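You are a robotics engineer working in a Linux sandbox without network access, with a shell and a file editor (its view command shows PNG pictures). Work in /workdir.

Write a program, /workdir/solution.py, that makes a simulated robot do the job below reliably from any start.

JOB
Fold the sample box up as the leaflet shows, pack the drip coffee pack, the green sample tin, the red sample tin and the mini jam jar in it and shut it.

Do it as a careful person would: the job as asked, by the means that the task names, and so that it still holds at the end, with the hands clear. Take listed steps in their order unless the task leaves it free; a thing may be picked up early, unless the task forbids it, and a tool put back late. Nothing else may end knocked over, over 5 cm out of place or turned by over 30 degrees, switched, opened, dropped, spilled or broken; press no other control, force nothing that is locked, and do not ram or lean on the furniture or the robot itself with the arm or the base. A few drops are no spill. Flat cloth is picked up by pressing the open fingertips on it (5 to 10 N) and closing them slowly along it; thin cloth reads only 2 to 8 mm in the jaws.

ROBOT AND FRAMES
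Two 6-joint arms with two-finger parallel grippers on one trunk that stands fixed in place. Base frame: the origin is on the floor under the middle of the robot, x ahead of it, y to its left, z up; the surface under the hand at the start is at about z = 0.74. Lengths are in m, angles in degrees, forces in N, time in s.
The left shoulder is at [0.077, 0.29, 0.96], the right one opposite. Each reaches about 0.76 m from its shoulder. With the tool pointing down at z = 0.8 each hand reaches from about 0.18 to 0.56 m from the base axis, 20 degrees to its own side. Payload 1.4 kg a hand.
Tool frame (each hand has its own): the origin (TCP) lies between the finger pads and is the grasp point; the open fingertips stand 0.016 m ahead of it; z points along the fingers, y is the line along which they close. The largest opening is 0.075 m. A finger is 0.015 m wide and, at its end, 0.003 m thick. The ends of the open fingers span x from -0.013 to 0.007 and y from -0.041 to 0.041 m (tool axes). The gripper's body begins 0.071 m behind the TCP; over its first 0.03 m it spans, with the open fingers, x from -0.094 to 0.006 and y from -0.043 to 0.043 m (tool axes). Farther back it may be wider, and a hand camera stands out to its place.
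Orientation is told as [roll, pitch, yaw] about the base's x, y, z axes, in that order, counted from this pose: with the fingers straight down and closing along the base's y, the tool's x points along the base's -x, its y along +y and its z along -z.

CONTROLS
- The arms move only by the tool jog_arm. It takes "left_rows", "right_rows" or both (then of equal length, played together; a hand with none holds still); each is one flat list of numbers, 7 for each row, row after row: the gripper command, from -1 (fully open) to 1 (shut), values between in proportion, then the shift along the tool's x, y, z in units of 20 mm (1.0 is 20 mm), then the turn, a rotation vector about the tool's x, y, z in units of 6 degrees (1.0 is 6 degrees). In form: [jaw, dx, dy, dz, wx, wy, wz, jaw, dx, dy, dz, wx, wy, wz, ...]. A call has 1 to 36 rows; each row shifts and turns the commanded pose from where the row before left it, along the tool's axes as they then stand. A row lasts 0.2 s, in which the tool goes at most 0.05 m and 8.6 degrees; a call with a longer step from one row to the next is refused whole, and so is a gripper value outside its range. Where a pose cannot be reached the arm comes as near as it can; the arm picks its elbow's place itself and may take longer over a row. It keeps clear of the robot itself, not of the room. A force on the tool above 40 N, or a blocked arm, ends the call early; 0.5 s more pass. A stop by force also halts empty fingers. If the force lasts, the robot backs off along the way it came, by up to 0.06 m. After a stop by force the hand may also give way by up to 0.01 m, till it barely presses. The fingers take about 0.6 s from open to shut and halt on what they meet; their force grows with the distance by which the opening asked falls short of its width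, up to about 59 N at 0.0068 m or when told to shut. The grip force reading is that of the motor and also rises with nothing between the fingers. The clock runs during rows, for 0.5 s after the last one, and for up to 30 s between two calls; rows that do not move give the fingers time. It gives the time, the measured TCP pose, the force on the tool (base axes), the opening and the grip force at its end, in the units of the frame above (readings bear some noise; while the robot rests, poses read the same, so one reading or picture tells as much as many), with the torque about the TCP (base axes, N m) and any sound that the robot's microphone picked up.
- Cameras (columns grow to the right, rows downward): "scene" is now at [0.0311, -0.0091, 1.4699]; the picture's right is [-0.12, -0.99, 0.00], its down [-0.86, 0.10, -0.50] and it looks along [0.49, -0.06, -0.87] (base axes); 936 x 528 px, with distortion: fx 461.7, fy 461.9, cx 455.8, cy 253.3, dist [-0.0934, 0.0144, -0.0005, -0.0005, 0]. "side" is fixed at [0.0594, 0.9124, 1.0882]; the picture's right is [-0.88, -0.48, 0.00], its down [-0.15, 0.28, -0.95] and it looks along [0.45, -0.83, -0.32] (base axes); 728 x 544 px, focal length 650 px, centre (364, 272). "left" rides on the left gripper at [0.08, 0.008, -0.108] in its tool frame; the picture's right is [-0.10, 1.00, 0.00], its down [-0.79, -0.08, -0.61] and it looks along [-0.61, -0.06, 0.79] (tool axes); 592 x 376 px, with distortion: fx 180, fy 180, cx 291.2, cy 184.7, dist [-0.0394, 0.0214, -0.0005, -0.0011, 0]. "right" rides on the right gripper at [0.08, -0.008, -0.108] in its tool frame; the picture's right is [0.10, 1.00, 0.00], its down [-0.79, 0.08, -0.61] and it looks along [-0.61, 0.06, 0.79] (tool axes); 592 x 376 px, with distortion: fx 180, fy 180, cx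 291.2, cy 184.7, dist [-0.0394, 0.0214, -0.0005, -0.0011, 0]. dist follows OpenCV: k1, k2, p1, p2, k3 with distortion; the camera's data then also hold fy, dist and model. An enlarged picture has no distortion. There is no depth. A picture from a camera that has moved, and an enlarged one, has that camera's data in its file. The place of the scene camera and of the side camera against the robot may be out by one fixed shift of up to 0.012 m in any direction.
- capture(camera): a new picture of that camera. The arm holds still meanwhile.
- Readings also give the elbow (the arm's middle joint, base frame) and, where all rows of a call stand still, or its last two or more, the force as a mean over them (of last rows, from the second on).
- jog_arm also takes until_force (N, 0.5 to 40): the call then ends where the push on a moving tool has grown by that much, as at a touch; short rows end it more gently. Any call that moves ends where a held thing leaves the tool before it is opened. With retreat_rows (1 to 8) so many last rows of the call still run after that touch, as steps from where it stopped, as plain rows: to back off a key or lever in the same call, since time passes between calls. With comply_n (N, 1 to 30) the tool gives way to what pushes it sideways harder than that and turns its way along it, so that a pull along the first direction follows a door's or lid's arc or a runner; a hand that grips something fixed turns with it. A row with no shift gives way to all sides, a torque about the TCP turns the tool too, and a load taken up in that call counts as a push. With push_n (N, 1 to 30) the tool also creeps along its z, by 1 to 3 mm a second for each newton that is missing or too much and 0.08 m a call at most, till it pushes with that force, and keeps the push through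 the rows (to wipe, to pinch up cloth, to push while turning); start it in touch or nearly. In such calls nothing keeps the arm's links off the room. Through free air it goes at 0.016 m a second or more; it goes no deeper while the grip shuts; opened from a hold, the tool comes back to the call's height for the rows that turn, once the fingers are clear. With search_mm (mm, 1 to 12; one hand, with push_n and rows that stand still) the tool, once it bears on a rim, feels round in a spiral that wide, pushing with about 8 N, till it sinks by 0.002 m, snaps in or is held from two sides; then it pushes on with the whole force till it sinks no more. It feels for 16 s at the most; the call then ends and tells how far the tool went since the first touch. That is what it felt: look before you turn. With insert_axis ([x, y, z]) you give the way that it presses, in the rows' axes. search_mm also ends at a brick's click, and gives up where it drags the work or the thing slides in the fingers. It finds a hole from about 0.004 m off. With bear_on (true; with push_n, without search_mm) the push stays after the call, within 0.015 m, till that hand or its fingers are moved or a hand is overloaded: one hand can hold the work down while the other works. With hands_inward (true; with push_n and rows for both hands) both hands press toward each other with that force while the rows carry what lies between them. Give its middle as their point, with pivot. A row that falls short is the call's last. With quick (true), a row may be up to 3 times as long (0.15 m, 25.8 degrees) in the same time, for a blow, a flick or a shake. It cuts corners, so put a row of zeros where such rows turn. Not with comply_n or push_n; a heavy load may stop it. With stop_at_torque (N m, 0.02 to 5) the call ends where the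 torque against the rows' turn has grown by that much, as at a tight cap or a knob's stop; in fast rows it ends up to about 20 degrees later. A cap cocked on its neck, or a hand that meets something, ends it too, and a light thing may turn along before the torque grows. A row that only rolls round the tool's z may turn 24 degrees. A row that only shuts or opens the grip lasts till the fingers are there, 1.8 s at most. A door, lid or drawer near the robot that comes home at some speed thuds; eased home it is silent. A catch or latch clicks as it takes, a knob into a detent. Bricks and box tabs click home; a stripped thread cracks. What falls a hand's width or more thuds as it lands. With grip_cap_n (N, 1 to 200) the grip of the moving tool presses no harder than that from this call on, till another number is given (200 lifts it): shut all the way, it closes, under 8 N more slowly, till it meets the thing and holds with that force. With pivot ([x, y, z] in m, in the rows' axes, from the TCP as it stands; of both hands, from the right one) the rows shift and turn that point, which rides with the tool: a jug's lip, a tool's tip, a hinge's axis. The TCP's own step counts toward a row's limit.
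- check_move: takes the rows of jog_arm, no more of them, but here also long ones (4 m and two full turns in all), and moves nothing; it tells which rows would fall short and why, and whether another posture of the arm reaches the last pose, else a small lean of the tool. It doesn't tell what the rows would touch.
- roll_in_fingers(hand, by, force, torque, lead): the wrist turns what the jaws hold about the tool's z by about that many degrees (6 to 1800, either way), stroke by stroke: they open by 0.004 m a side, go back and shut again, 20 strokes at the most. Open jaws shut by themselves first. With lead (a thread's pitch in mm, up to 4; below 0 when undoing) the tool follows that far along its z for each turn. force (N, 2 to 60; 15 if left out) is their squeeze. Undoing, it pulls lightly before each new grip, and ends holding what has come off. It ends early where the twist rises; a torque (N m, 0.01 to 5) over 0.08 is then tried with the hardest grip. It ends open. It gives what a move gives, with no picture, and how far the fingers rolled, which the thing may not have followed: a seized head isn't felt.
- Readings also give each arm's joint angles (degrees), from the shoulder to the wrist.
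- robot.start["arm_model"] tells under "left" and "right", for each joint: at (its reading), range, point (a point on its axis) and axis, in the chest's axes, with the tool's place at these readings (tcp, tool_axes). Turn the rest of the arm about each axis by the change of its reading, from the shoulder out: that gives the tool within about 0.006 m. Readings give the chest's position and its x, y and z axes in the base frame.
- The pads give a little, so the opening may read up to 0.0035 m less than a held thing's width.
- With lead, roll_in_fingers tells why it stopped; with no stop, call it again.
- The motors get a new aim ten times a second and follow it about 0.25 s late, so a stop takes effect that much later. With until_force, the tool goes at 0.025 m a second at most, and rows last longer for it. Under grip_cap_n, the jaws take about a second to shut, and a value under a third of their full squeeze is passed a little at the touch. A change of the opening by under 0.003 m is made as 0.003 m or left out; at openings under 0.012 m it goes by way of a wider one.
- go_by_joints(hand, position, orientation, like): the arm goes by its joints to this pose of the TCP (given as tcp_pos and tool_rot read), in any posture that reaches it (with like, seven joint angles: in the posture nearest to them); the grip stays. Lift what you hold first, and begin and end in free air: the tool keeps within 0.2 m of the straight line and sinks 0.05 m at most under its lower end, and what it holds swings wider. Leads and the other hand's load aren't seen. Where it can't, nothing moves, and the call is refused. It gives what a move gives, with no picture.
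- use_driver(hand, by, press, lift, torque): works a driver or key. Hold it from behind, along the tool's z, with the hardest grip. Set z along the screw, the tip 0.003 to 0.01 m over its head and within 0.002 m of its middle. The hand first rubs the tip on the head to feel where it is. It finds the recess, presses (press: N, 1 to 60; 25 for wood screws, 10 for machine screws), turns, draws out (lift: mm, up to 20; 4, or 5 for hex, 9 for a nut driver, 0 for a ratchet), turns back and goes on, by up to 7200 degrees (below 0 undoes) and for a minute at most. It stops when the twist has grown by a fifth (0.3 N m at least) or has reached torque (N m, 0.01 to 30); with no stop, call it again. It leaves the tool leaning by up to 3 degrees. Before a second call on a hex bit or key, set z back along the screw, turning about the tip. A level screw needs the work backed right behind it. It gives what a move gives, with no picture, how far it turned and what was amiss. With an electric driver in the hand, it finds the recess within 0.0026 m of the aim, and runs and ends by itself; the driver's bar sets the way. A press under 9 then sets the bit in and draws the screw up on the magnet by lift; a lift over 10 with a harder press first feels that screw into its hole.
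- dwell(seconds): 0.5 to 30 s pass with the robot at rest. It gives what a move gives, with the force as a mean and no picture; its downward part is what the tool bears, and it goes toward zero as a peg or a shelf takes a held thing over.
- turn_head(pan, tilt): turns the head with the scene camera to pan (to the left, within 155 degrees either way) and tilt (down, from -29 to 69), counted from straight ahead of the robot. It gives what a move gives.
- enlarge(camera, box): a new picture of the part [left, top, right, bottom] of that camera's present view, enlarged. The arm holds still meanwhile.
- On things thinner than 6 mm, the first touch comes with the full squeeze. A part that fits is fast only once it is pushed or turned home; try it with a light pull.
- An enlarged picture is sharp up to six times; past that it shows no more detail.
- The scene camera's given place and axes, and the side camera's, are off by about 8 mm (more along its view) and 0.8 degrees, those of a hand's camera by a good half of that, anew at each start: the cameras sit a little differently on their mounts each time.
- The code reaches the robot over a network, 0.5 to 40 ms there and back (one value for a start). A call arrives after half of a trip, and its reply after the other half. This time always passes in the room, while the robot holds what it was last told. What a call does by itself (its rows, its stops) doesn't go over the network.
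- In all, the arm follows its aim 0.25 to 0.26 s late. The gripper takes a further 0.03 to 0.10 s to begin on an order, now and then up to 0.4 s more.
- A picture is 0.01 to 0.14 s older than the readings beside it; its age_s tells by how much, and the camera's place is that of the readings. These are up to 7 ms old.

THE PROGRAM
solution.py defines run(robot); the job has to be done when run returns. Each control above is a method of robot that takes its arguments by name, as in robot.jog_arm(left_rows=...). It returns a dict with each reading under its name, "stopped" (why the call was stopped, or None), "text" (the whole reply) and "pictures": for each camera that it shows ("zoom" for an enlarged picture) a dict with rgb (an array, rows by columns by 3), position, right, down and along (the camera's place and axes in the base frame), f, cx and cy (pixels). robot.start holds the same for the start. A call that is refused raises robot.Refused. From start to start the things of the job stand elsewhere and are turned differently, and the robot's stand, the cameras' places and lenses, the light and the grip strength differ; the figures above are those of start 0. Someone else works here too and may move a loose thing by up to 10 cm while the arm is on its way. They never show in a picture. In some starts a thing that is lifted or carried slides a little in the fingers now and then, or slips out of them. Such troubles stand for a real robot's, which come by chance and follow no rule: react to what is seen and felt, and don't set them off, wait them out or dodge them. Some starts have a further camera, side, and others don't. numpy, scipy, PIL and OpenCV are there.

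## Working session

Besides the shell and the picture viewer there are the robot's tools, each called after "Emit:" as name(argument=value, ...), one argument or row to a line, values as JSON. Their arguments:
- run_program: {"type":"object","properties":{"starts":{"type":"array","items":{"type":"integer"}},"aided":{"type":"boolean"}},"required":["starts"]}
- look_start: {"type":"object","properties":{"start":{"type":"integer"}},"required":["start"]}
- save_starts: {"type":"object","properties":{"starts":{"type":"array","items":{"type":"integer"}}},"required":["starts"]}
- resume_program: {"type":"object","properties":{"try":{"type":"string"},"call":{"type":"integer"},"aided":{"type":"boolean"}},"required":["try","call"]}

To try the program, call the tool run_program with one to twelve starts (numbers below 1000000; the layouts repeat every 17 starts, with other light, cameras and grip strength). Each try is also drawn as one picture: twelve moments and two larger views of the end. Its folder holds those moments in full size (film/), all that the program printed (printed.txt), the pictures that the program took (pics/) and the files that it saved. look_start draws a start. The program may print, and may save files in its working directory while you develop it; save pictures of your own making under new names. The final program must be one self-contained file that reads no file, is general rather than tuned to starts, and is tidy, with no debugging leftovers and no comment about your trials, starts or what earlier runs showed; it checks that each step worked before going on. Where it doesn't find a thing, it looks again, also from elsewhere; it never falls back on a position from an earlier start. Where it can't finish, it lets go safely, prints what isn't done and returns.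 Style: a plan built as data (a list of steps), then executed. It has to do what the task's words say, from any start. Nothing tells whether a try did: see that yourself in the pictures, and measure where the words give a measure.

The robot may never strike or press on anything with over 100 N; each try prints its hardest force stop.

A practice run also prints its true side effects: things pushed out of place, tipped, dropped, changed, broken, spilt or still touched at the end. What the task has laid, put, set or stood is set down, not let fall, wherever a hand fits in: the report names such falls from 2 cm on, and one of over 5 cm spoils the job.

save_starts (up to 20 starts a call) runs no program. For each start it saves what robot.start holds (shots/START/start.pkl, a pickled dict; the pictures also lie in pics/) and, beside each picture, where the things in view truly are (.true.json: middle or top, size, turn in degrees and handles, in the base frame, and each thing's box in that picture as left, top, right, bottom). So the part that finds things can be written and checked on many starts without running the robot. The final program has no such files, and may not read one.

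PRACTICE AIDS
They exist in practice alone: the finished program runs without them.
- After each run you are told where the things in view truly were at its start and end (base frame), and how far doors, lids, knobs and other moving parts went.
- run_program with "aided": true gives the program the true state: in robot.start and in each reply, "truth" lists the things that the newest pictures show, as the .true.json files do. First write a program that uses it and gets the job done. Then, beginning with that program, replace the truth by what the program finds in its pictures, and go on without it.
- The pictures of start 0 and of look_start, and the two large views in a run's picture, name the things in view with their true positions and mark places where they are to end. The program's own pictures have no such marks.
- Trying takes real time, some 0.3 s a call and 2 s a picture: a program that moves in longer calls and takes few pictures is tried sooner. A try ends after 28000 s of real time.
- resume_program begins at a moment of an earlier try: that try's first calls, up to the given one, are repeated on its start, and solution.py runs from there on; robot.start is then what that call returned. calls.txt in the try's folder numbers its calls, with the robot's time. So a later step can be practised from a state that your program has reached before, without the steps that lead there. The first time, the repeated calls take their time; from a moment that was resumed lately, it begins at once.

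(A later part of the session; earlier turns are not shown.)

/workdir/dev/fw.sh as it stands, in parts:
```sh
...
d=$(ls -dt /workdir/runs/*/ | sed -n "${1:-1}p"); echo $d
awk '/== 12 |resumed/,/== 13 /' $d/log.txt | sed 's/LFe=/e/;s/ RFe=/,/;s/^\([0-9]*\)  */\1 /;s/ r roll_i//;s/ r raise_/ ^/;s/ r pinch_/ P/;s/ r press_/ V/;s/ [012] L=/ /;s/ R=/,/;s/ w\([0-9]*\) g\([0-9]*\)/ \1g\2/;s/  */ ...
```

```bash
cd /workdir; for s in 19 53; do echo --- $s; sed -n '/== 23 /,$p' runs/145_start$s/log.txt | sed 's/L=[0-9]* R=[0-9]* LFe=[0-9]* RFe=[0-9]* //; s/F=[0-9]* T=[0-9]* I=[0-9]* //' | cut -c1-170 | head -48; done
```

```text
--- 19
1255 == 23 shut the lid (call 1012, real 1374) [0.372 0.076 y-7 t0 LBe=91 RBe=93 Fl=63 LW=84 RW=84]
1263   fit [-1.4  0.4] -0 err [-15.8  -8.2] 1.2  (0.1s)
1271   fit [1.5 1.9] 0 err [-14.3  -6.2] 1.2 B=0/0 Lid=0/-0 (0.8s)
1295   fit [-2.2  3.8] 1 err [-15.5  -3.4] 0.9 B=26/0 Lid=-0/10 (0.9s)
1324   fit [ 15.1 -33.5] 0 err [-16.4  -6.9] 1.4 Lid=41/41 Fl=47/52 (1.5s)
1328   fit [ 1.3 -1.7] -0 err [-15.1  -8.6] 1.3 Lid=42/41 Fl=41/52 (0.7s)
1334   fit FAILED [0.397 -0.006 y1 t0 LBe=93 RBe=94 B=46 Lid=20 Fl=52 LW=84 RW=76]
1334 FAILED Trouble('the lid does not stay shut') [('shut_lid', 1961)] [0.397 -0.006 y1 t0 LBe=93 RBe=94 B=46 Lid=20 Fl=52 LW=84 RW=76]
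1338 == 13 lay the lid flat (call 1069, real 1480) [0.397 -0.006 y1 t0 LBe=93 RBe=94 B=46 Lid=20 Fl=52 LW=84 RW=76]
1341   fit FAILED [0.397 -0.006 y1 t0 LBe=93 RBe=94 B=46 Lid=20 Fl=52 LW=84 RW=76]
1345   fit [ 11.8 -55.2] 6 err [-13.3 -10.8] 0.1 B=42/46 Lid=25/20 (1.6s)
1348   fit [-1.1  2.2] 0 err [-14.4  -8.6] 0.4 I=104/98 B=44/46 Lid=22/20 (0.8s)
1368   fit [-0.3  2.9] 0 err [-14.7  -5.7] 0.6 I=105/98 B=1/2 Lid=5/4 (0.8s)
1368 == 14 set the box for packing (call 1091, real 1510) [0.397 -0.006 y1 t0 LBe=93 RBe=94 B=2 Lid=4 Fl=52 LW=84 RW=76]
1368    !! refused go_by_joints it found no way there; nothing moved
1373    !! row 17 (row 17: the arm would meet the other arm swing_to
1375   fit [ 2.6 -2.5] -0 err [-12.1  -8.2] 0.4 I=105/98 (0.1s)
1388   fit [ 5.6 -7.3] -1 err [ -8.2 -11. ] 1.0 I=106/98 (0.1s)
1399   fit [ 1.7 -3.6] 0 err [ -8.1 -11.4] 0.9 I=106/98 (0.1s)
1399 == 15 check the back ears (call 1115, real 1541) [0.379 0.072 y-7 t0 LBe=93 RBe=94 B=2 Lid=4 Fl=52 LW=84 RW=76]
1402   fit [-5.4  6.2] 0 err [-13.5  -5.2] 1.0 I=106/98 RBe=96/94 LBe=96/93 (0.6s)
1402 == 16 fold the flap up (call 1120, real 1544) [0.379 0.072 y-7 t0 LBe=93 RBe=94 B=2 Lid=4 Fl=52 LW=84 RW=76]
1405   fit [-2.1 -0.8] 0 err [-15.7  -6. ] 1.0 I=105/98 Fl=52/52 (0.4s)
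1405 == 17 fold the right wing up (call 1124, real 1547) [0.379 0.072 y-7 t0 LBe=93 RBe=94 B=2 Lid=4 Fl=52 LW=84 RW=76]
1409   fit [ 6.2 -1.4] -0 err [-9.5 -7.4] 0.9 I=105/98 RW=74/76 (0.4s)
1418    !! stopped in row 7 (left hand): the arm was blocked (hand on something outside) stroke
1429   fit [-1.2  0.8] 2 err [-9.6 -5.6] 0.7 I=105/98 RW=80/84 (0.4s)
1449   fit [-1.1 -1.1] 1 err [-9.8 -5.7] 1.4 I=106/98 RW=91/88 (0.4s)
1449 == 18 fold the left wing up (call 1151, real 1601) [0.377 0.070 y-5 t0 LBe=93 RBe=94 Lid=4 Fl=52 LW=84 RW=88]
1452   fit [-6.4 -0.2] -0 err [-16.1  -6. ] 1.2 I=106/98 LW=84/84 (0.4s)
1452 == 19 pack the coffee pack (call 1156, real 1605) [0.377 0.070 y-5 t0 LBe=93 RBe=94 Lid=4 Fl=52 LW=84 RW=88]
1458   fit [1.1 0.2] 0 err [-15.   -5.8] 1.5 I=106/98 (0.1s)
1458 == 20 pack the green tin (call 1163, real 1610) [0.377 0.070 y-5 t0 LBe=93 RBe=94 Lid=4 Fl=52 LW=84 RW=88]
1461   fit [ 0.6 -2.1] -0 err [-14.4  -7.9] 1.5 I=107/98 (0.1s)
1461   green tin 0.96 [323.4  55.6] moved [-2.7 16.2] err [-85.6  12.6] z0.758 t0
1461 == 21 pack the red tin (call 1168, real 1613) [0.377 0.070 y-5 t0 LBe=93 RBe=94 Lid=4 Fl=52 LW=84 RW=88]
1463   fit [-0.4 -0. ] 0 err [-14.8  -7.9] 1.5 I=107/98 (0.1s)
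1463 == 22 pack the jam jar (call 1173, real 1616) [0.377 0.070 y-5 t0 LBe=93 RBe=94 Lid=4 Fl=52 LW=84 RW=88]
1465   fit [0.1 1.5] -0 err [-14.7  -6.4] 1.5 I=106/98 (0.1s)
1465 == 23 shut the lid (call 1178, real 1619) [0.377 0.070 y-5 t0 LBe=93 RBe=94 Lid=4 Fl=52 LW=84 RW=88]
1474   fit [-2.  2.] 0 err [-16.7  -4.4] 1.6 I=107/98 (0.1s)
1484   fit [ 1.3 -0.4] -0 err [-15.4  -4.8] 1.4 I=107/98 B=1/1 Lid=5/4 (1.1s)
1508   fit [-1.3  2.6] 1 err [-15.8  -4.2] 1.2 I=107/98 B=12/1 Lid=8/18 (1.0s)
1532   fit [-0.4  0. ] -0 err [-16.1  -4.2] 1.2 I=107/98 B=11/1 Lid=9/18 (0.9s)
1556   fit [ 0.3 -0.7] -0 err [-15.9  -4.9] 1.1 I=107/98 B=11/1 Lid=9/18 (0.9s)
1580   fit [-0.2  0.1] -0 err [-16.   -4.8] 1.1 I=107/98 B=12/1 Lid=8/19 (0.9s)
1598 FAILED Trouble('the back wall does not come up') [('shut_lid', 1950), ('crease_back_wall', 1872)] [0.376 0.072 y-4 t0 LBe=93 RBe=94 Lid=18 Fl=51 LW=84 RW=88]
1606 == 13 lay the lid flat (call 1244, real 1809) [0.376 0.072 y-4 t0 LBe=93 RBe=94 B=11 Lid=9 Fl=51 LW=84 RW=88]
--- 53
1082 == 23 shut the lid (call 864, real 1194) [0.375 0.074 y-6 t0 LBe=91 RBe=96 Fl=63 LW=91 RW=85]
1091   fit [-2.3 -1.4] 0 err [-14.1  -1. ] 0.5 RBe=87/96 (0.1s)
1100   fit [1.6 1.2] 0 err [-12.5   0.2] 0.6 B=1/0 Lid=-0/-0 RBe=87/96 (0.9s)
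1124   fit [-2.8  1.1] 0 err [-15.3   1.3] 0.7 B=28/0 Lid=-2/10 RBe=87/96 (0.8s)
1151   fit FAILED [0.379 0.025 y-2 t0 LBe=94 RBe=96 B=91 Lid=32 Fl=52 LW=91 RW=82]
1154   fit [  5.5 -50.4] 3 err [-13.8  -0.1] 0.0 Lid=96/31 Fl=70/52 RBe=87/96 (2.5s)
1159   fit [ 0.3 -1.4] -0 err [-13.5  -1.5] -0.2 Lid=96/31 Fl=70/52 RBe=87/96 LFe=83/90 (2.5s)
1167   fit FAILED [0.396 -0.061 y7 t0 LBe=94 RBe=96 B=46 Lid=19 Fl=52 LW=91 RW=82]
1167 FAILED Trouble('the lid does not stay shut') [('shut_lid', 1961)] [0.396 -0.061 y7 t0 LBe=94 RBe=96 B=46 Lid=19 Fl=52 LW=91 RW=82]
1170 == 13 lay the lid flat (call 920, real 1309) [0.396 -0.061 y7 t0 LBe=94 RBe=96 B=46 Lid=19 Fl=52 LW=91 RW=82]
1174   fit FAILED [0.396 -0.061 y7 t0 LBe=94 RBe=96 B=46 Lid=19 Fl=52 LW=91 RW=82]
1178   fit FAILED [0.396 -0.061 y7 t0 LBe=94 RBe=96 B=46 Lid=19 Fl=52 LW=91 RW=82]
1182   fit FAILED [0.396 -0.061 y7 t0 LBe=94 RBe=96 B=46 Lid=19 Fl=52 LW=91 RW=82]
1186   fit FAILED [0.396 -0.061 y7 t0 LBe=94 RBe=96 B=46 Lid=19 Fl=52 LW=91 RW=82]
1190   fit FAILED [0.396 -0.061 y7 t0 LBe=94 RBe=96 B=46 Lid=19 Fl=52 LW=91 RW=82]
1194   fit FAILED [0.396 -0.061 y7 t0 LBe=94 RBe=96 B=46 Lid=19 Fl=52 LW=91 RW=82]
1198   fit FAILED [0.396 -0.061 y7 t0 LBe=94 RBe=96 B=46 Lid=19 Fl=52 LW=91 RW=82]
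1198 FAILED Trouble('the box is lost from sight') [('lay_lid_flat', 1837), ('look_at_lid', 1822), ('watch', 1032)] [0.396 -0.061 y7 t0 LBe=94 RBe=96 B=46 Lid=19 Fl=52 LW=
1202    !! row 6 (row 6: joint 4 at its end (1 is at the shoulder) clear_hands
1202    !! row 1 (row 1: joint 4 at its end (1 is at the shoulder) clear_hands
1206 == 13 lay the lid flat (call 949, real 1347) [0.396 -0.061 y7 t0 LBe=94 RBe=96 B=46 Lid=19 Fl=52 LW=91 RW=82]
1211   fit FAILED [0.396 -0.061 y7 t0 LBe=94 RBe=96 B=46 Lid=19 Fl=52 LW=91 RW=82]
1214   fit FAILED [0.396 -0.061 y7 t0 LBe=94 RBe=96 B=46 Lid=19 Fl=52 LW=91 RW=82]
1219   fit [ 15.9 -87.7] 9 err [-14.7  -3.2] -0.1 B=87/46 Lid=89/19 Fl=70/52 RBe=87/96 LFe=83/90 (1.4s)
1223   fit FAILED [0.396 -0.061 y7 t0 LBe=94 RBe=96 B=46 Lid=19 Fl=52 LW=91 RW=82]
1227   fit [ 1.1 -1.5] -0 err [-13.5  -4.7] -0.1 B=85/46 Lid=91/19 Fl=70/52 RBe=87/96 LFe=83/90 (1.3s)
1230   fit FAILED [0.396 -0.061 y7 t0 LBe=94 RBe=96 B=46 Lid=19 Fl=52 LW=91 RW=82]
1235   fit [-0.   0.1] 0 err [-13.6  -4.7] -0.1 B=85/46 Lid=91/19 Fl=70/52 RBe=87/96 (1.3s)
1235 FAILED Trouble('the box is lost from sight') [('lay_lid_flat', 1837), ('look_at_lid', 1822), ('watch', 1032)] [0.396 -0.061 y7 t0 LBe=94 RBe=96 B=46 Lid=19 Fl=52 LW=
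1240 == 13 lay the lid flat (call 976, real 1384) [0.396 -0.061 y7 t0 LBe=94 RBe=96 B=46 Lid=19 Fl=52 LW=91 RW=82]
1243   fit FAILED [0.396 -0.061 y7 t0 LBe=94 RBe=96 B=46 Lid=19 Fl=52 LW=91 RW=82]
1247   fit FAILED [0.396 -0.061 y7 t0 LBe=94 RBe=96 B=46 Lid=19 Fl=52 LW=91 RW=82]
1251   fit [ 0.5 -0.5] 0 err [-13.   -5.2] -0.1 B=85/46 Lid=91/19 Fl=70/52 RBe=87/96 (1.5s)
1255   fit FAILED [0.396 -0.061 y7 t0 LBe=94 RBe=96 B=46 Lid=19 Fl=52 LW=91 RW=82]
1260   fit [-0.2 -0.2] -0 err [-13.3  -5.4] -0.1 B=84/46 Lid=91/19 Fl=70/52 RBe=87/96 (1.5s)
1264   fit FAILED [0.396 -0.061 y7 t0 LBe=94 RBe=96 B=46 Lid=19 Fl=52 LW=91 RW=82]
1268   fit [0.1 0.1] -0 err [-13.2  -5.3] -0.1 B=84/46 Lid=91/19 Fl=70/52 RBe=87/96 (1.8s)
1268 FAILED Trouble('the box is lost from sight') [('lay_lid_flat', 1837), ('look_at_lid', 1822), ('watch', 1032)] [0.396 -0.061 y7 t0 LBe=94 RBe=96 B=46 Lid=19 Fl=52 LW=
```

```bash
cd /workdir; ls; wc -l src/*.py; cat src/h_lid.py
```

```text
__pycache__
dev
m.png
m0.png
m1.png
m2.png
pics
runs
shots
solution.py
src
start0
  246 src/a_model.py
  249 src/b_sight.py
  128 src/b_things.py
  343 src/c_hand.py
  132 src/d_job.py
  287 src/e_move.py
  159 src/f_fold.py
  200 src/g_front.py
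  217 src/h_lid.py
   50 src/z_plan.py
 2011 total


# ---------------------------------------------------------------------------- packing

def packing_pose(job):
    """Where the lid's edges are folded and the box is packed."""
    corners = [(0.137, 0.145), (0.137, 0.265), (0.07, 0.325), (0.09, 0.0)]
    return work_pose(job, (0.385, 0.06, -15), corners, (-0.0815, 0.205))


def is_packed(job, sample):
    """Whether the right hand's camera shows the sample standing in its place in the box."""
    x, y, yaw, leans = sample.slot
    if not job.box.contains(sample.place):
        return False
    job.watch(job.right, lambda box: grasp(box.at(x, y, HALF), box.yaw + yaw, leans[0], 0.06).raised(0.075))
    sample.place = job.box.at(x, y, HALF)
    if fit_sample(job.look(job.right), sample, 0.02) > 0.7:
        corners = job.box.of(sample.solid(sample.yaw) + sample.place)
        return bool((np.abs(corners[:, :2] - (0, 0.003)) < (0.079, 0.066)).all())
    find_samples(job, [sample])
    return False


def pack(job, name):
    """Put a sample in its place in the box."""
    sample = next(sample for sample in job.samples if sample.name == name)
    x, y, yaw, leans = sample.slot

    def put(_, lean):
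        return grasp(job.box.at(x, y, HALF), job.box.yaw + yaw, lean, OPEN)

    job.park(job.left)
    for _ in range(6):
        if is_packed(job, sample):
            return
        bring_back(job)
        if choose_grasp(job, sample, put, leans):
            carry(job, sample, put, leans, 0.072)
        else:
            set_aside(job, sample, partial(within_reach, job))
    raise Trouble(f"the {name} does not get into the box")


# ---------------------------------------------------------------------------- the lid

class Lid:
    """Aims about the lid, for the angles `back` of the back wall and `lid` of the lid's own crease."""

    def __init__(self, box, along=0.0):
        self.plane, self.flap = Plane(box, "back wall", along), np.clip(box.angle["flap"], 45, 68)

    @staticmethod
    def spot(back, lid, reach, gap=0.0):
        """A place on the lid's outer face."""
        return 0.0505 * ray(back) + reach * ray(back + lid) - gap * ray(back + lid + 90)

    def pinching(self, back, lid, pull=0, reach=0.021, width=0.003, squeeze=OPEN, **more):
        """The flap lies between the left hand's fingers."""
        plane, total = self.plane, back + lid
        flap = total + np.interp(total, (0, 30), (self.flap, 47))
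        return Aim(plane.at(*self.spot(back, lid, 0.1483) + reach * ray(flap)), plane.axes(flap - 90, -min(28, 12 + 0.3 * total)),
                   width, 0, plane.way(*pull * ray(total + 60)), squeeze=squeeze, **more)

    def pushing(self, back, lid, reach, tilt, push, gap=0.003):
        """The left hand's closed fingers push the lid."""
        plane = self.plane
        return Aim(plane.at(*self.spot(back, lid, reach, gap)), plane.axes(-tilt, np.interp(tilt, (15, 30), (-15, -28))), 0, 0,
                   plane.way(*push * ray(back + lid + 90)))

    def tucking(self, y, push=0, tilt=17, z=0.063):
        """The upright back of the right hand's closed fingers meets the flap's edge."""
        return Aim(self.plane.at(y - 0.079, z), self.plane.axes(tilt, -12), 0, 0, self.plane.way(push, 0))


def look_at_lid(job):
    """Measure the lid from behind; returns the angles of its two creases."""
    job.watch(job.left, lambda box: Lid(box).pushing(20, 0, 0.22, 40, 0), {"back wall": (0, 95), "lid": (0, 95)})
    return job.box.angle["back wall"], job.box.angle["lid"]


def hold_box(job):
    """Hold the box down by a tin in it, leaning out of the lid's way."""
    tin = next(sample for sample in job.samples if sample.name == "green tin")
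    hold_down(job, job.right, (*tin.slot[:2], HALF + tin.size[2]), job.box.axes.T @ turn(X, 45) @ tool(), 0, 11)


def lay_lid_flat(job):
    """If the lid stands up, push it back and press it to the table."""
    if job.box.angle["back wall"] < 10:
        return
    job.park(job.right)
    back, lid = look_at_lid(job)
    if back + lid > 140:
        raise Trouble("the lid is stuck half shut")
    hand, aims = job.left, Lid(job.box)
    reach = aims.spot(back, lid, 0.135, -0.075)
    before = Aim(aims.plane.at(*reach), aims.plane.axes(0, -15), 0)
    hand.travel(before.raised(0.07), 0.26)
    pushes = [aims.pushing(*row, 0.12, 0, -push, -0.004) for *row, push in
              ((0.6 * back, lid, 1), (0.2 * back, lid, 1.5), (0, 0.7 * lid, 2), (0, 0.3 * lid, 3), (0, 0, 6))]
    hand.insist(before, *pushes, step=0.02)
    job.link.wait(5)
    hand.let_go(0.12)
    if sum(look_at_lid(job)) > 50:
        raise Trouble("the lid does not lie down")


def crease_back_wall(job):
    """Pull the lid up by its flap, till it stays high enough for a finger to get under it."""
    hand = job.left
    for _ in range(5):
        back, lid = look_at_lid(job)
        if back + lid > 22:
            return back, lid
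        aims = Lid(job.box)
        hand.insist(aims.pinching(back, lid, 0, 0.065, 0.03, 0))
        hand.settle(0.003)
        hand.insist(aims.pinching(back, lid, 0, 0.021, 0.03, 0), step=0.015)
        hand.settle(0.003)
        hand.insist(aims.pinching(back, lid, rows=3), rest=5, grip=12)
        hand.trim = np.zeros(6)
        hand.insist(*[aims.pinching(angle, 5, 2) for angle in np.linspace(back + 8, 65, 6)], step=0.025)
        job.link.wait(4)
        free = partial(aims.pinching, 30, 3, 0, width=0.06, squeeze=0)
        hand.insist(aims.pinching(50, 4, 1), aims.pinching(34, 3), free(rows=3), free(reach=0.085), rest=0)
        job.box.angle["back wall"] = 32
    raise Trouble("the back wall does not come up")


def swing_lid(job, back, lid):
    """Push the back wall up and the lid over, till the flap hangs above the front wall."""
    hand, aims = job.left, Lid(job.box)
    under = aims.pushing(back, lid, 0.115, 48, 0, 0.05)
    under.tip[2] = max(under.tip[2], TABLE + 0.02)
    hand.insist(under.but(tip=under.tip + aims.plane.way(0.06, 0)), under)
    hand.trim = np.zeros(6)
    raising = [(15, 25, 0.11, 52, 1.5), (30, 25, 0.095, 54, 2), (46, 25, 0.07, 54, 2.5), (62, 25, 0.045, 52, 3.2),
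               (78, 22, 0.04, 48, 3.5), (90, 18, 0.04, 45, 3.5)]
    hand.insist(*[aims.pushing(*row) for row in raising if row[0] + row[1] > back + lid + 5], step=0.025)
    job.link.wait(4)
    offset = hand.follow([aims.pushing(90, angle, reach, 42, push) for angle, reach, push in
                          ((14, 0.075, 2.5), (16, 0.125, 2), (26, 0.128, 2.2), (34, 0.125, 1.8))], tolerance=0.005, most=0.015, tries=2)
    job.link.wait(3)
    held = job.right.aim.raised(0)
    if not job.right.insist(held, held.but(tip=held.tip - 0.05 * held.axes[:, 2]), held.but(tip=held.tip - 0.12 * Y + 0.06 * Z), rest=0):
        job.park(job.right)
    hand.follow([aims.pushing(90, *row, 1.7) for row in ((45, 0.118, 38), (56, 0.108, 34), (66, 0.097, 30))],
                offset, 0.003, 0.015, tries=2)


def look_at_flap(job):
    """Measure the lid and its flap from beside the front wall."""
    job.watch(job.right, lambda box: Lid(box, -0.01).tucking(-0.135, 0, 22, 0.07), {"lid": (44, 97), "flap": (-5, 110)})
    return job.box.angle["lid"], job.box.angle["flap"]


def lower_lid(job, angle, push, offset=NONE):
    return job.left.follow([Lid(job.box).pushing(90, angle, 0.075, 35, push)], offset, 0.003, 0.015, tries=2)


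def tuck_flap(job):
    """Guide the flap in behind the front wall as the lid comes down."""
    hand, offset = job.right, lower_lid(job, 64, 3)
    job.box.angle.update({"back wall": 90, "lid": 64})
    if not 50 < look_at_flap(job)[0] < 76 or job.box.angle["back wall"] < 78:
        raise Trouble("the lid is stuck")
    offset = lower_lid(job, 64, 3.5, offset)
    tucking = Lid(job.box, -0.01).tucking
    hand.insist(tucking(-0.112, 0, 12))
    hand.settle(0.003)
    hand.trim = np.zeros(6)
    lead = hand.follow([tucking(*row) for row in ((-0.096, 1, 12), (-0.084, 2, 12), (-0.073, 2.5, 15), (-0.063, 2.8, 18))],
                       tolerance=0.003, most=0.012, tries=2)
    offset = lower_lid(job, 70, 5, offset)
    hand.follow([tucking(-0.063, 2.8, 19)], lead, 0.003, 0.012, tries=2)
    lower_lid(job, 80, 4, lower_lid(job, 76, 5, offset))
    hand.insist(tucking(-0.085), tucking(-0.13, z=0.07), rest=0)
    job.box.angle["lid"] = 85


def press_lid(job, seconds):
    """Press the lid home, then lift the finger a little; tells whether the lid stays down."""
    pushing = Lid(job.box).pushing
    job.left.insist(pushing(90, 90, 0.075, 30, 8).but(rows=4))
    job.link.wait(seconds)
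    job.left.insist(pushing(90, 90, 0.075, 30, 0), pushing(90, 68, 0.075, 35, 0))
    job.link.wait(5)
    lid, flap = look_at_flap(job)
    return lid > 85 and flap > 58


def is_shut(job):
    """Whether the scene camera sees the outline of a shut box, and card all over it."""
    view = job.stand_back()
    job.box = fit_box([view], job.box, ()) or job.box
    hull = np.zeros_like(view.card)
    cv2.fillConvexPoly(hull, cv2.convexHull(view.project(np.vstack(job.box.outlines())).round().astype(np.int32)), 1)
    card = cv2.morphologyEx(view.card, cv2.MORPH_CLOSE, np.ones((7, 7))) & cv2.dilate(hull, np.ones((25, 25)))
    return (card & hull).sum() > 0.85 * (card | hull).sum()


def shut_lid(job):
    job.park(job.right)
    hold_box(job)
    swing_lid(job, *crease_back_wall(job))
    with suppress(Trouble):
        tuck_flap(job)
        for attempt in range(6):
            lid, flap = look_at_flap(job)
            if lid < 76 or flap < 58:
                tuck_flap(job)
            elif press_lid(job, 5 + 5 * attempt):
                break
    job.left.insist(*[Lid(job.box).pushing(90, angle, 0.085, tilt, 0) for angle, tilt in ((55, 36), (30, 42), (0, 45))], rest=0)
    if not is_shut(job):
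        raise Trouble("the lid does not stay shut")
```

```bash
cd /workdir; cat src/z_plan.py; cat dev/tail.py; cat /tmp/body.py; cat dev/build.sh; ls runs | tail -30
```

```text
# --------------------------------------------------------------------------- the plan

PLAN = [
    ("find the flat box", find_blank),
    ("calibrate the left arm", partial(calibrate, side="left")),
    ("calibrate the right arm", partial(calibrate, side="right")),
    ("find the samples", find_samples),
    ("clear the work place", clear_work_place),
    ("lay the blank out", partial(move_box, pose=first_pose)),
    ("fold the right wall up", partial(fold, name="right wall", goal=72, top=138)),
    ("set the box straight", partial(move_box, pose=folding_pose)),
    ("fold the left wall up", partial(fold, name="left wall", goal=72, top=138, lean=-15)),
    ("fold the back ears in", fold_back_ears),
    ("fold the front ears in", fold_front_ears),
    ("crease the wall top", partial(fold, name="wall top", goal=15, top=85, along=-0.01, lean=-11, last_roll=31)),
    ("close the front wall", close_front_wall),
    ("lay the lid flat", lay_lid_flat),
    ("set the box for packing", partial(move_box, pose=packing_pose)),
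    ("check the back ears", check_back_ears),
    ("fold the flap up", partial(fold, name="flap", goal=48, top=112, lean=-10)),
    ("fold the right wing up", partial(fold, name="right wing", goal=82, top=150)),
    ("fold the left wing up", partial(fold, name="left wing", goal=82, top=150, lean=-15)),
    ("pack the coffee pack", partial(pack, name="coffee pack")),
    ("pack the green tin", partial(pack, name="green tin")),
    ("pack the red tin", partial(pack, name="red tin")),
    ("pack the jam jar", partial(pack, name="jam jar")),
    ("shut the lid", shut_lid),
]
GO_BACK = {"shut the lid": "lay the lid flat"}      # after a failure; other steps are just repeated
ATTEMPTS = 3


def run(robot):
    job, names, failures, number = Job(robot), [name for name, _ in PLAN], [], 0
    while number < len(PLAN):
        name, step = PLAN[number]
        try:
            step(job)
            number += 1
        except Exception as trouble:
            print(f"Trouble with '{name}': {trouble}")
            job.clear_hands()
            failures.append(name)
            if failures.count(name) == ATTEMPTS:
                print("Not done:", "; ".join(names[number:]))
                return
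            number = names.index(GO_BACK.get(name, name))
    print("The box is folded, packed and shut.")


# ============ dev harness ============
import pickle, glob, time, traceback, os, copy
np.set_printoptions(precision=1, suppress=True, linewidth=220)
_log = open('log.txt', 'w'); _views = []; _truth = {}; _J = [None]; _t0 = time.time()
SH = {'left side': 'left wall', 'right side': 'right wall', 'lid flap': 'flap', 'left lid wing': 'left wing', 'right lid wing': 'right wing'}
AB = {'left wall': 'L', 'right wall': 'R', 'left front ear': 'LFe', 'right front ear': 'RFe', 'left back ear': 'LBe', 'right back ear': 'RBe', 'front wall': 'F', 'wall top': 'T', 'inner wall': 'I', 'back wall': 'B', 'lid': 'Lid', 'flap': 'Fl', 'left wing': 'LW', 'right wing': 'RW'}
def log(*a): print(f"{_J[0].link.state['time_s']:.0f}" if _J[0] else '', *a, file=_log, flush=True)
def _note(r):
    for t in r.get('truth', []):
        n = t['name'].replace('sample box ', ''); n = SH.get(n, n)
        if n == 'sample tin':
            old = [k for k in _truth if k.startswith('tin')]
            n = min(old, key=lambda k: np.linalg.norm(np.subtract(_truth[k]['centre'], t['centre']))) if old else 'tin0'
            if old and len(old) < 2 and np.linalg.norm(np.subtract(_truth[n]['centre'], t['centre'])) > 0.04: n = 'tin1'
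        _truth[n] = t
def true_box():
    if 'sample box' not in _truth: return None
    t = _truth['sample box']; b = Box(t['centre'], t['yaw'])
    for k in NAMES[1:]: b.angle[k] = _truth.get(k, {}).get('now', 0.)
    return b
def st(*names):
    b = true_box()
    if b is None: return ''
    return f"[{b.centre[0]:.3f} {b.centre[1]:.3f} y{b.yaw:.0f} t{_truth['sample box']['tilt']} " + ' '.join(f'{v}={b.angle[k]:.0f}' for k, v in AB.items() if v in names or k in names or (not names and abs(b.angle[k]) > 1.5)) + ']'
TRACE = {}; _calls = [0]; _last = ['']
def _call(self, control, _f=Link.call, **kw):
    try: r = _f(self, control, **kw)
    except self.robot.Refused as e: log('   !! refused', control, str(e)[:140]); raise
    _note(r); _calls[0] += 1
    odd = [str(v) for k, v in r.items() if ('reach' in k or k == 'stopped') and v] + [l for l in r['text'].split('\n') if l.startswith('heard')]
    msg = ' '.join(odd).split(' (the readings')[0].split('; ')[0].replace('the force on the tool passed its limit at', 'force')[:100]
    if odd and not ('would meet' in msg and _last[0] == 'meet'): log('   !!', msg, [f.name for f in traceback.extract_stack() if f.name not in ('move', 'insist', '_call', 'follow')][-1])
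    for key, (names, ax) in TRACE.items():
        if key in str(_step[0]) and control == 'jog_arm':
            J = _J[0]; h = J.left if 'left_rows' in kw else J.right; fn = [f.name for f in traceback.extract_stack() if f.name not in ('move', 'insist', '_call', 'follow', 'settle')][-1]
            if fn in ('travel', 'rise', 'hold_down', 'let_go'): continue
            tip = lambda f: (J.box.of(h.tip(f))[ax] * 1000).round().astype(int)
            log('    ', h.name[0], fn[:6], tip(1), tip(-1) if h.width > 0.002 else '', f'w{h.width * 1000:.0f} g{r[h.name + "_grasp_force"]:.0f}', ((true_box().centre - J.box.centre)[:2] * 1000).round().astype(int) if _truth else '', st(*names.split()).split(' t')[-1][:-1])
    _last[0] = 'meet' if 'would meet' in msg else ''
    return r
Link.call = _call
def _picture(self, camera):
    r = self.robot.capture(camera=camera); _note(r); p = r['pictures'][camera]; _calls[0] += 1; J = _J[0]
    rec = dict(camera=camera, pic={**p, 'rgb': cv2.imencode('.jpg', np.asarray(p['rgb'], np.uint8), [1, 97, cv2.IMWRITE_JPEG_SAMPLING_FACTOR, cv2.IMWRITE_JPEG_SAMPLING_FACTOR_444])[1]}, truth=dict(_truth), fresh=[t['name'] for t in r.get('truth', [])], job=_snap(J, 'room'), step=_step[0])
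    with open('views.pkl', 'ab') as f: pickle.dump(rec, f)
    return p
Link.picture = _picture
def _plain(o):
    if isinstance(o, (list, tuple)): return type(o)(_plain(v) for v in o)
    if isinstance(o, dict): return {k: _plain(v) for k, v in o.items()}
    if type(o).__name__ in ('Hand', 'Arm', 'Box', 'Aim', 'Sample', 'Room'): return {'__class__': type(o).__name__, **{k: _plain(v) for k, v in vars(o).items() if k not in ('link', 'tint')}}
    return copy.deepcopy(o)
def _live(o, link):
    if isinstance(o, (list, tuple)): return type(o)(_live(v, link) for v in o)
    if isinstance(o, dict) and '__class__' in o:
        x = object.__new__(globals()[o['__class__']]); vars(x).update({k: _live(v, link) for k, v in o.items() if k != '__class__'})
        if o['__class__'] == 'Hand': x.link = link
        if o['__class__'] == 'Sample': y = [s for s in samples() if s.name == x.name][0]; vars(y).update({k: v for k, v in vars(x).items() if k not in ('slot', 'grip', 'size', 'neck')}); return y
        return x
    if isinstance(o, dict): return {k: _live(v, link) for k, v in o.items()}
    return o
def _snap(J, *skip):
    d = _plain({k: v for k, v in vars(J).items() if k not in ('link', 'hands') + skip})
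    return d, {k: v for k, v in J.link.state.items() if k not in ('pictures', 'truth')}
def _restore(snap, robot):
    J = object.__new__(Job); J.link = Link(robot); J.link.state = {**snap[1], **robot.start}
    vars(J).update(_live(snap[0], J.link)); J.hands = [J.left, J.right]; return J
_step = [0]
def dev_run(robot, stop=99, extra=None, tries=1):
    first = 0
    if robot.start['time_s'] > 0:
        best = None
        for f in sorted(glob.glob('/workdir/runs/*/steps.pkl'))[::-1][:40]:
            if os.path.getsize(f) < 10: continue
            for s in pickle.load(open(f, 'rb')):
                d = abs(s['job'][1]['time_s'] - robot.start['time_s'])
                if d < 2.5 and all(np.allclose(s['job'][1][h + '_tcp_pos'], robot.start[h + '_tcp_pos'], atol=4e-3) for h in HANDS) and (best is None or d < best[0] - 1e-6): best = d, f, s
        s = best[2]; J = _J[0] = _restore(s['job'], robot); _truth.update(s['truth']); _calls[0] = s['call']
        first = [p[0] for p in PLAN].index(s['name']) if s['name'] in [p[0] for p in PLAN] else s['step']; log('resumed', best[1], s['name'], round(best[0], 2))
    else: J = _J[0] = Job(robot)
    _note(robot.start); steps = []
    i, fails = first, []
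    while True:
        name = PLAN[i][0] if i < len(PLAN) else 'end'; _step[0] = name
        steps.append(dict(step=i, name=name, job=_snap(J), truth=dict(_truth), call=_calls[0])); pickle.dump(steps, open('steps.pkl', 'wb'))
        log(f'== {i} {name} (call {_calls[0]}, real {time.time() - _t0:.0f})', st())
        if i == len(PLAN) or i >= stop: break
        try: PLAN[i][1](J); i += 1
        except Exception as e:
            log('FAILED', repr(e), [(f.name, f.lineno) for f in traceback.extract_tb(e.__traceback__)][1:], st()); fails.append(name)
            if fails.count(name) == tries or not isinstance(e, (Trouble, robot.Refused)): return
            J.clear_hands(); i = [p[0] for p in PLAN].index(GO_BACK.get(name, name))
    if extra: extra(J)
def _cal(self, views, _f=Hand.calibrate):
    e = _f(self, views)
    if len(views) > 6 or e.max() > 0.004: log('cal', self.name, len(views), self.arm.offsets, self.arm.shift * 1000, self.mount[:3] * 1000, np.degrees(self.mount[3:]), e * 1000)
    return e
Hand.calibrate = _cal
def _fit(view, box, unsure, _f=fit_box):
    with open('views.pkl', 'ab') as f: pickle.dump(dict(fit=len(view), box=_plain(box), unsure=unsure, truth=dict(_truth), step=_step[0]), f)
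    t = time.process_time(); b = _f(view, box, unsure); T = true_box()
    if b is None: log('  fit FAILED', st()); return b
    s = f'  fit {(b.centre - box.centre)[:2] * 1000} {b.yaw - box.yaw:.0f}'
    if T: s += f' err {(b.centre - T.centre)[:2] * 1000} {b.yaw - T.yaw:.1f} ' + ' '.join(f'{AB[k]}={b.angle[k]:.0f}/{T.angle[k]:.0f}' for k in NAMES[1:] if k in unsure or abs(b.angle[k] - T.angle[k]) > 6)
    else: s += ' ' + ' '.join(f'{AB[k]}={b.angle[k]:.0f}' for k in unsure)
    log(s, f'({time.process_time() - t:.1f}s)'); return b
fit_box = _fit
def true_sample(s):
    c = [t for k, t in _truth.items() if s.name.split()[-1] in k and 'centre' in t]
    return min(c, key=lambda t: np.linalg.norm(t['centre'][:2] - s.place[:2])) if c else None
def _fs(view, s, reach, twirl=9, _f=fit_sample):
    p = s.place; c = _f(view, s, reach, twirl); t = true_sample(s)
    if c < 0.9 or (t and np.linalg.norm(s.place[:2] - t['centre'][:2]) > 0.02) or (t and t['tilt']) or not t: log(f'  {s.name} {c:.2f} {s.place[:2] * 1000} moved {(s.place - p)[:2] * 1000}', f"err {(s.place[:2] - t['centre'][:2]) * 1000} z{t['centre'][2]} t{t['tilt']}" if t else '')
    return c
fit_sample = _fs
def _holds(hand, s, _f=holds):
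    ok = _f(hand, s)
    if not ok: log('  not held', hand.width)
    return ok
holds = _holds
def mark(name):
    steps = pickle.load(open('steps.pkl', 'rb')); J = _J[0]
    steps.append(dict(step=steps[-1]['step'], name=name, job=_snap(J), truth=dict(_truth), call=_calls[0])); pickle.dump(steps, open('steps.pkl', 'wb'))
    log(f'-- {name} (call {_calls[0]})')
def marked(f):
    def g(*a, **k): mark(f.__name__); return f(*a, **k)
    return g
def run(robot): dev_run(robot, tries=3)
cd /workdir; cat src/*.py dev/tail.py /tmp/body.py > solution.py; python3 -m py_compile solution.py
140_start31
140_start32
140_start33
141_start19
141_start32
141_start35
141_start36
141_start37
141_start38
141_start39
141_start41
141_start42
141_start45
141_start46
141_start49
142_start19
143_start38
144_start38
145_start19
145_start34
145_start40
145_start42
145_start43
145_start44
145_start47
145_start48
145_start49
145_start50
145_start53
145_start59
```

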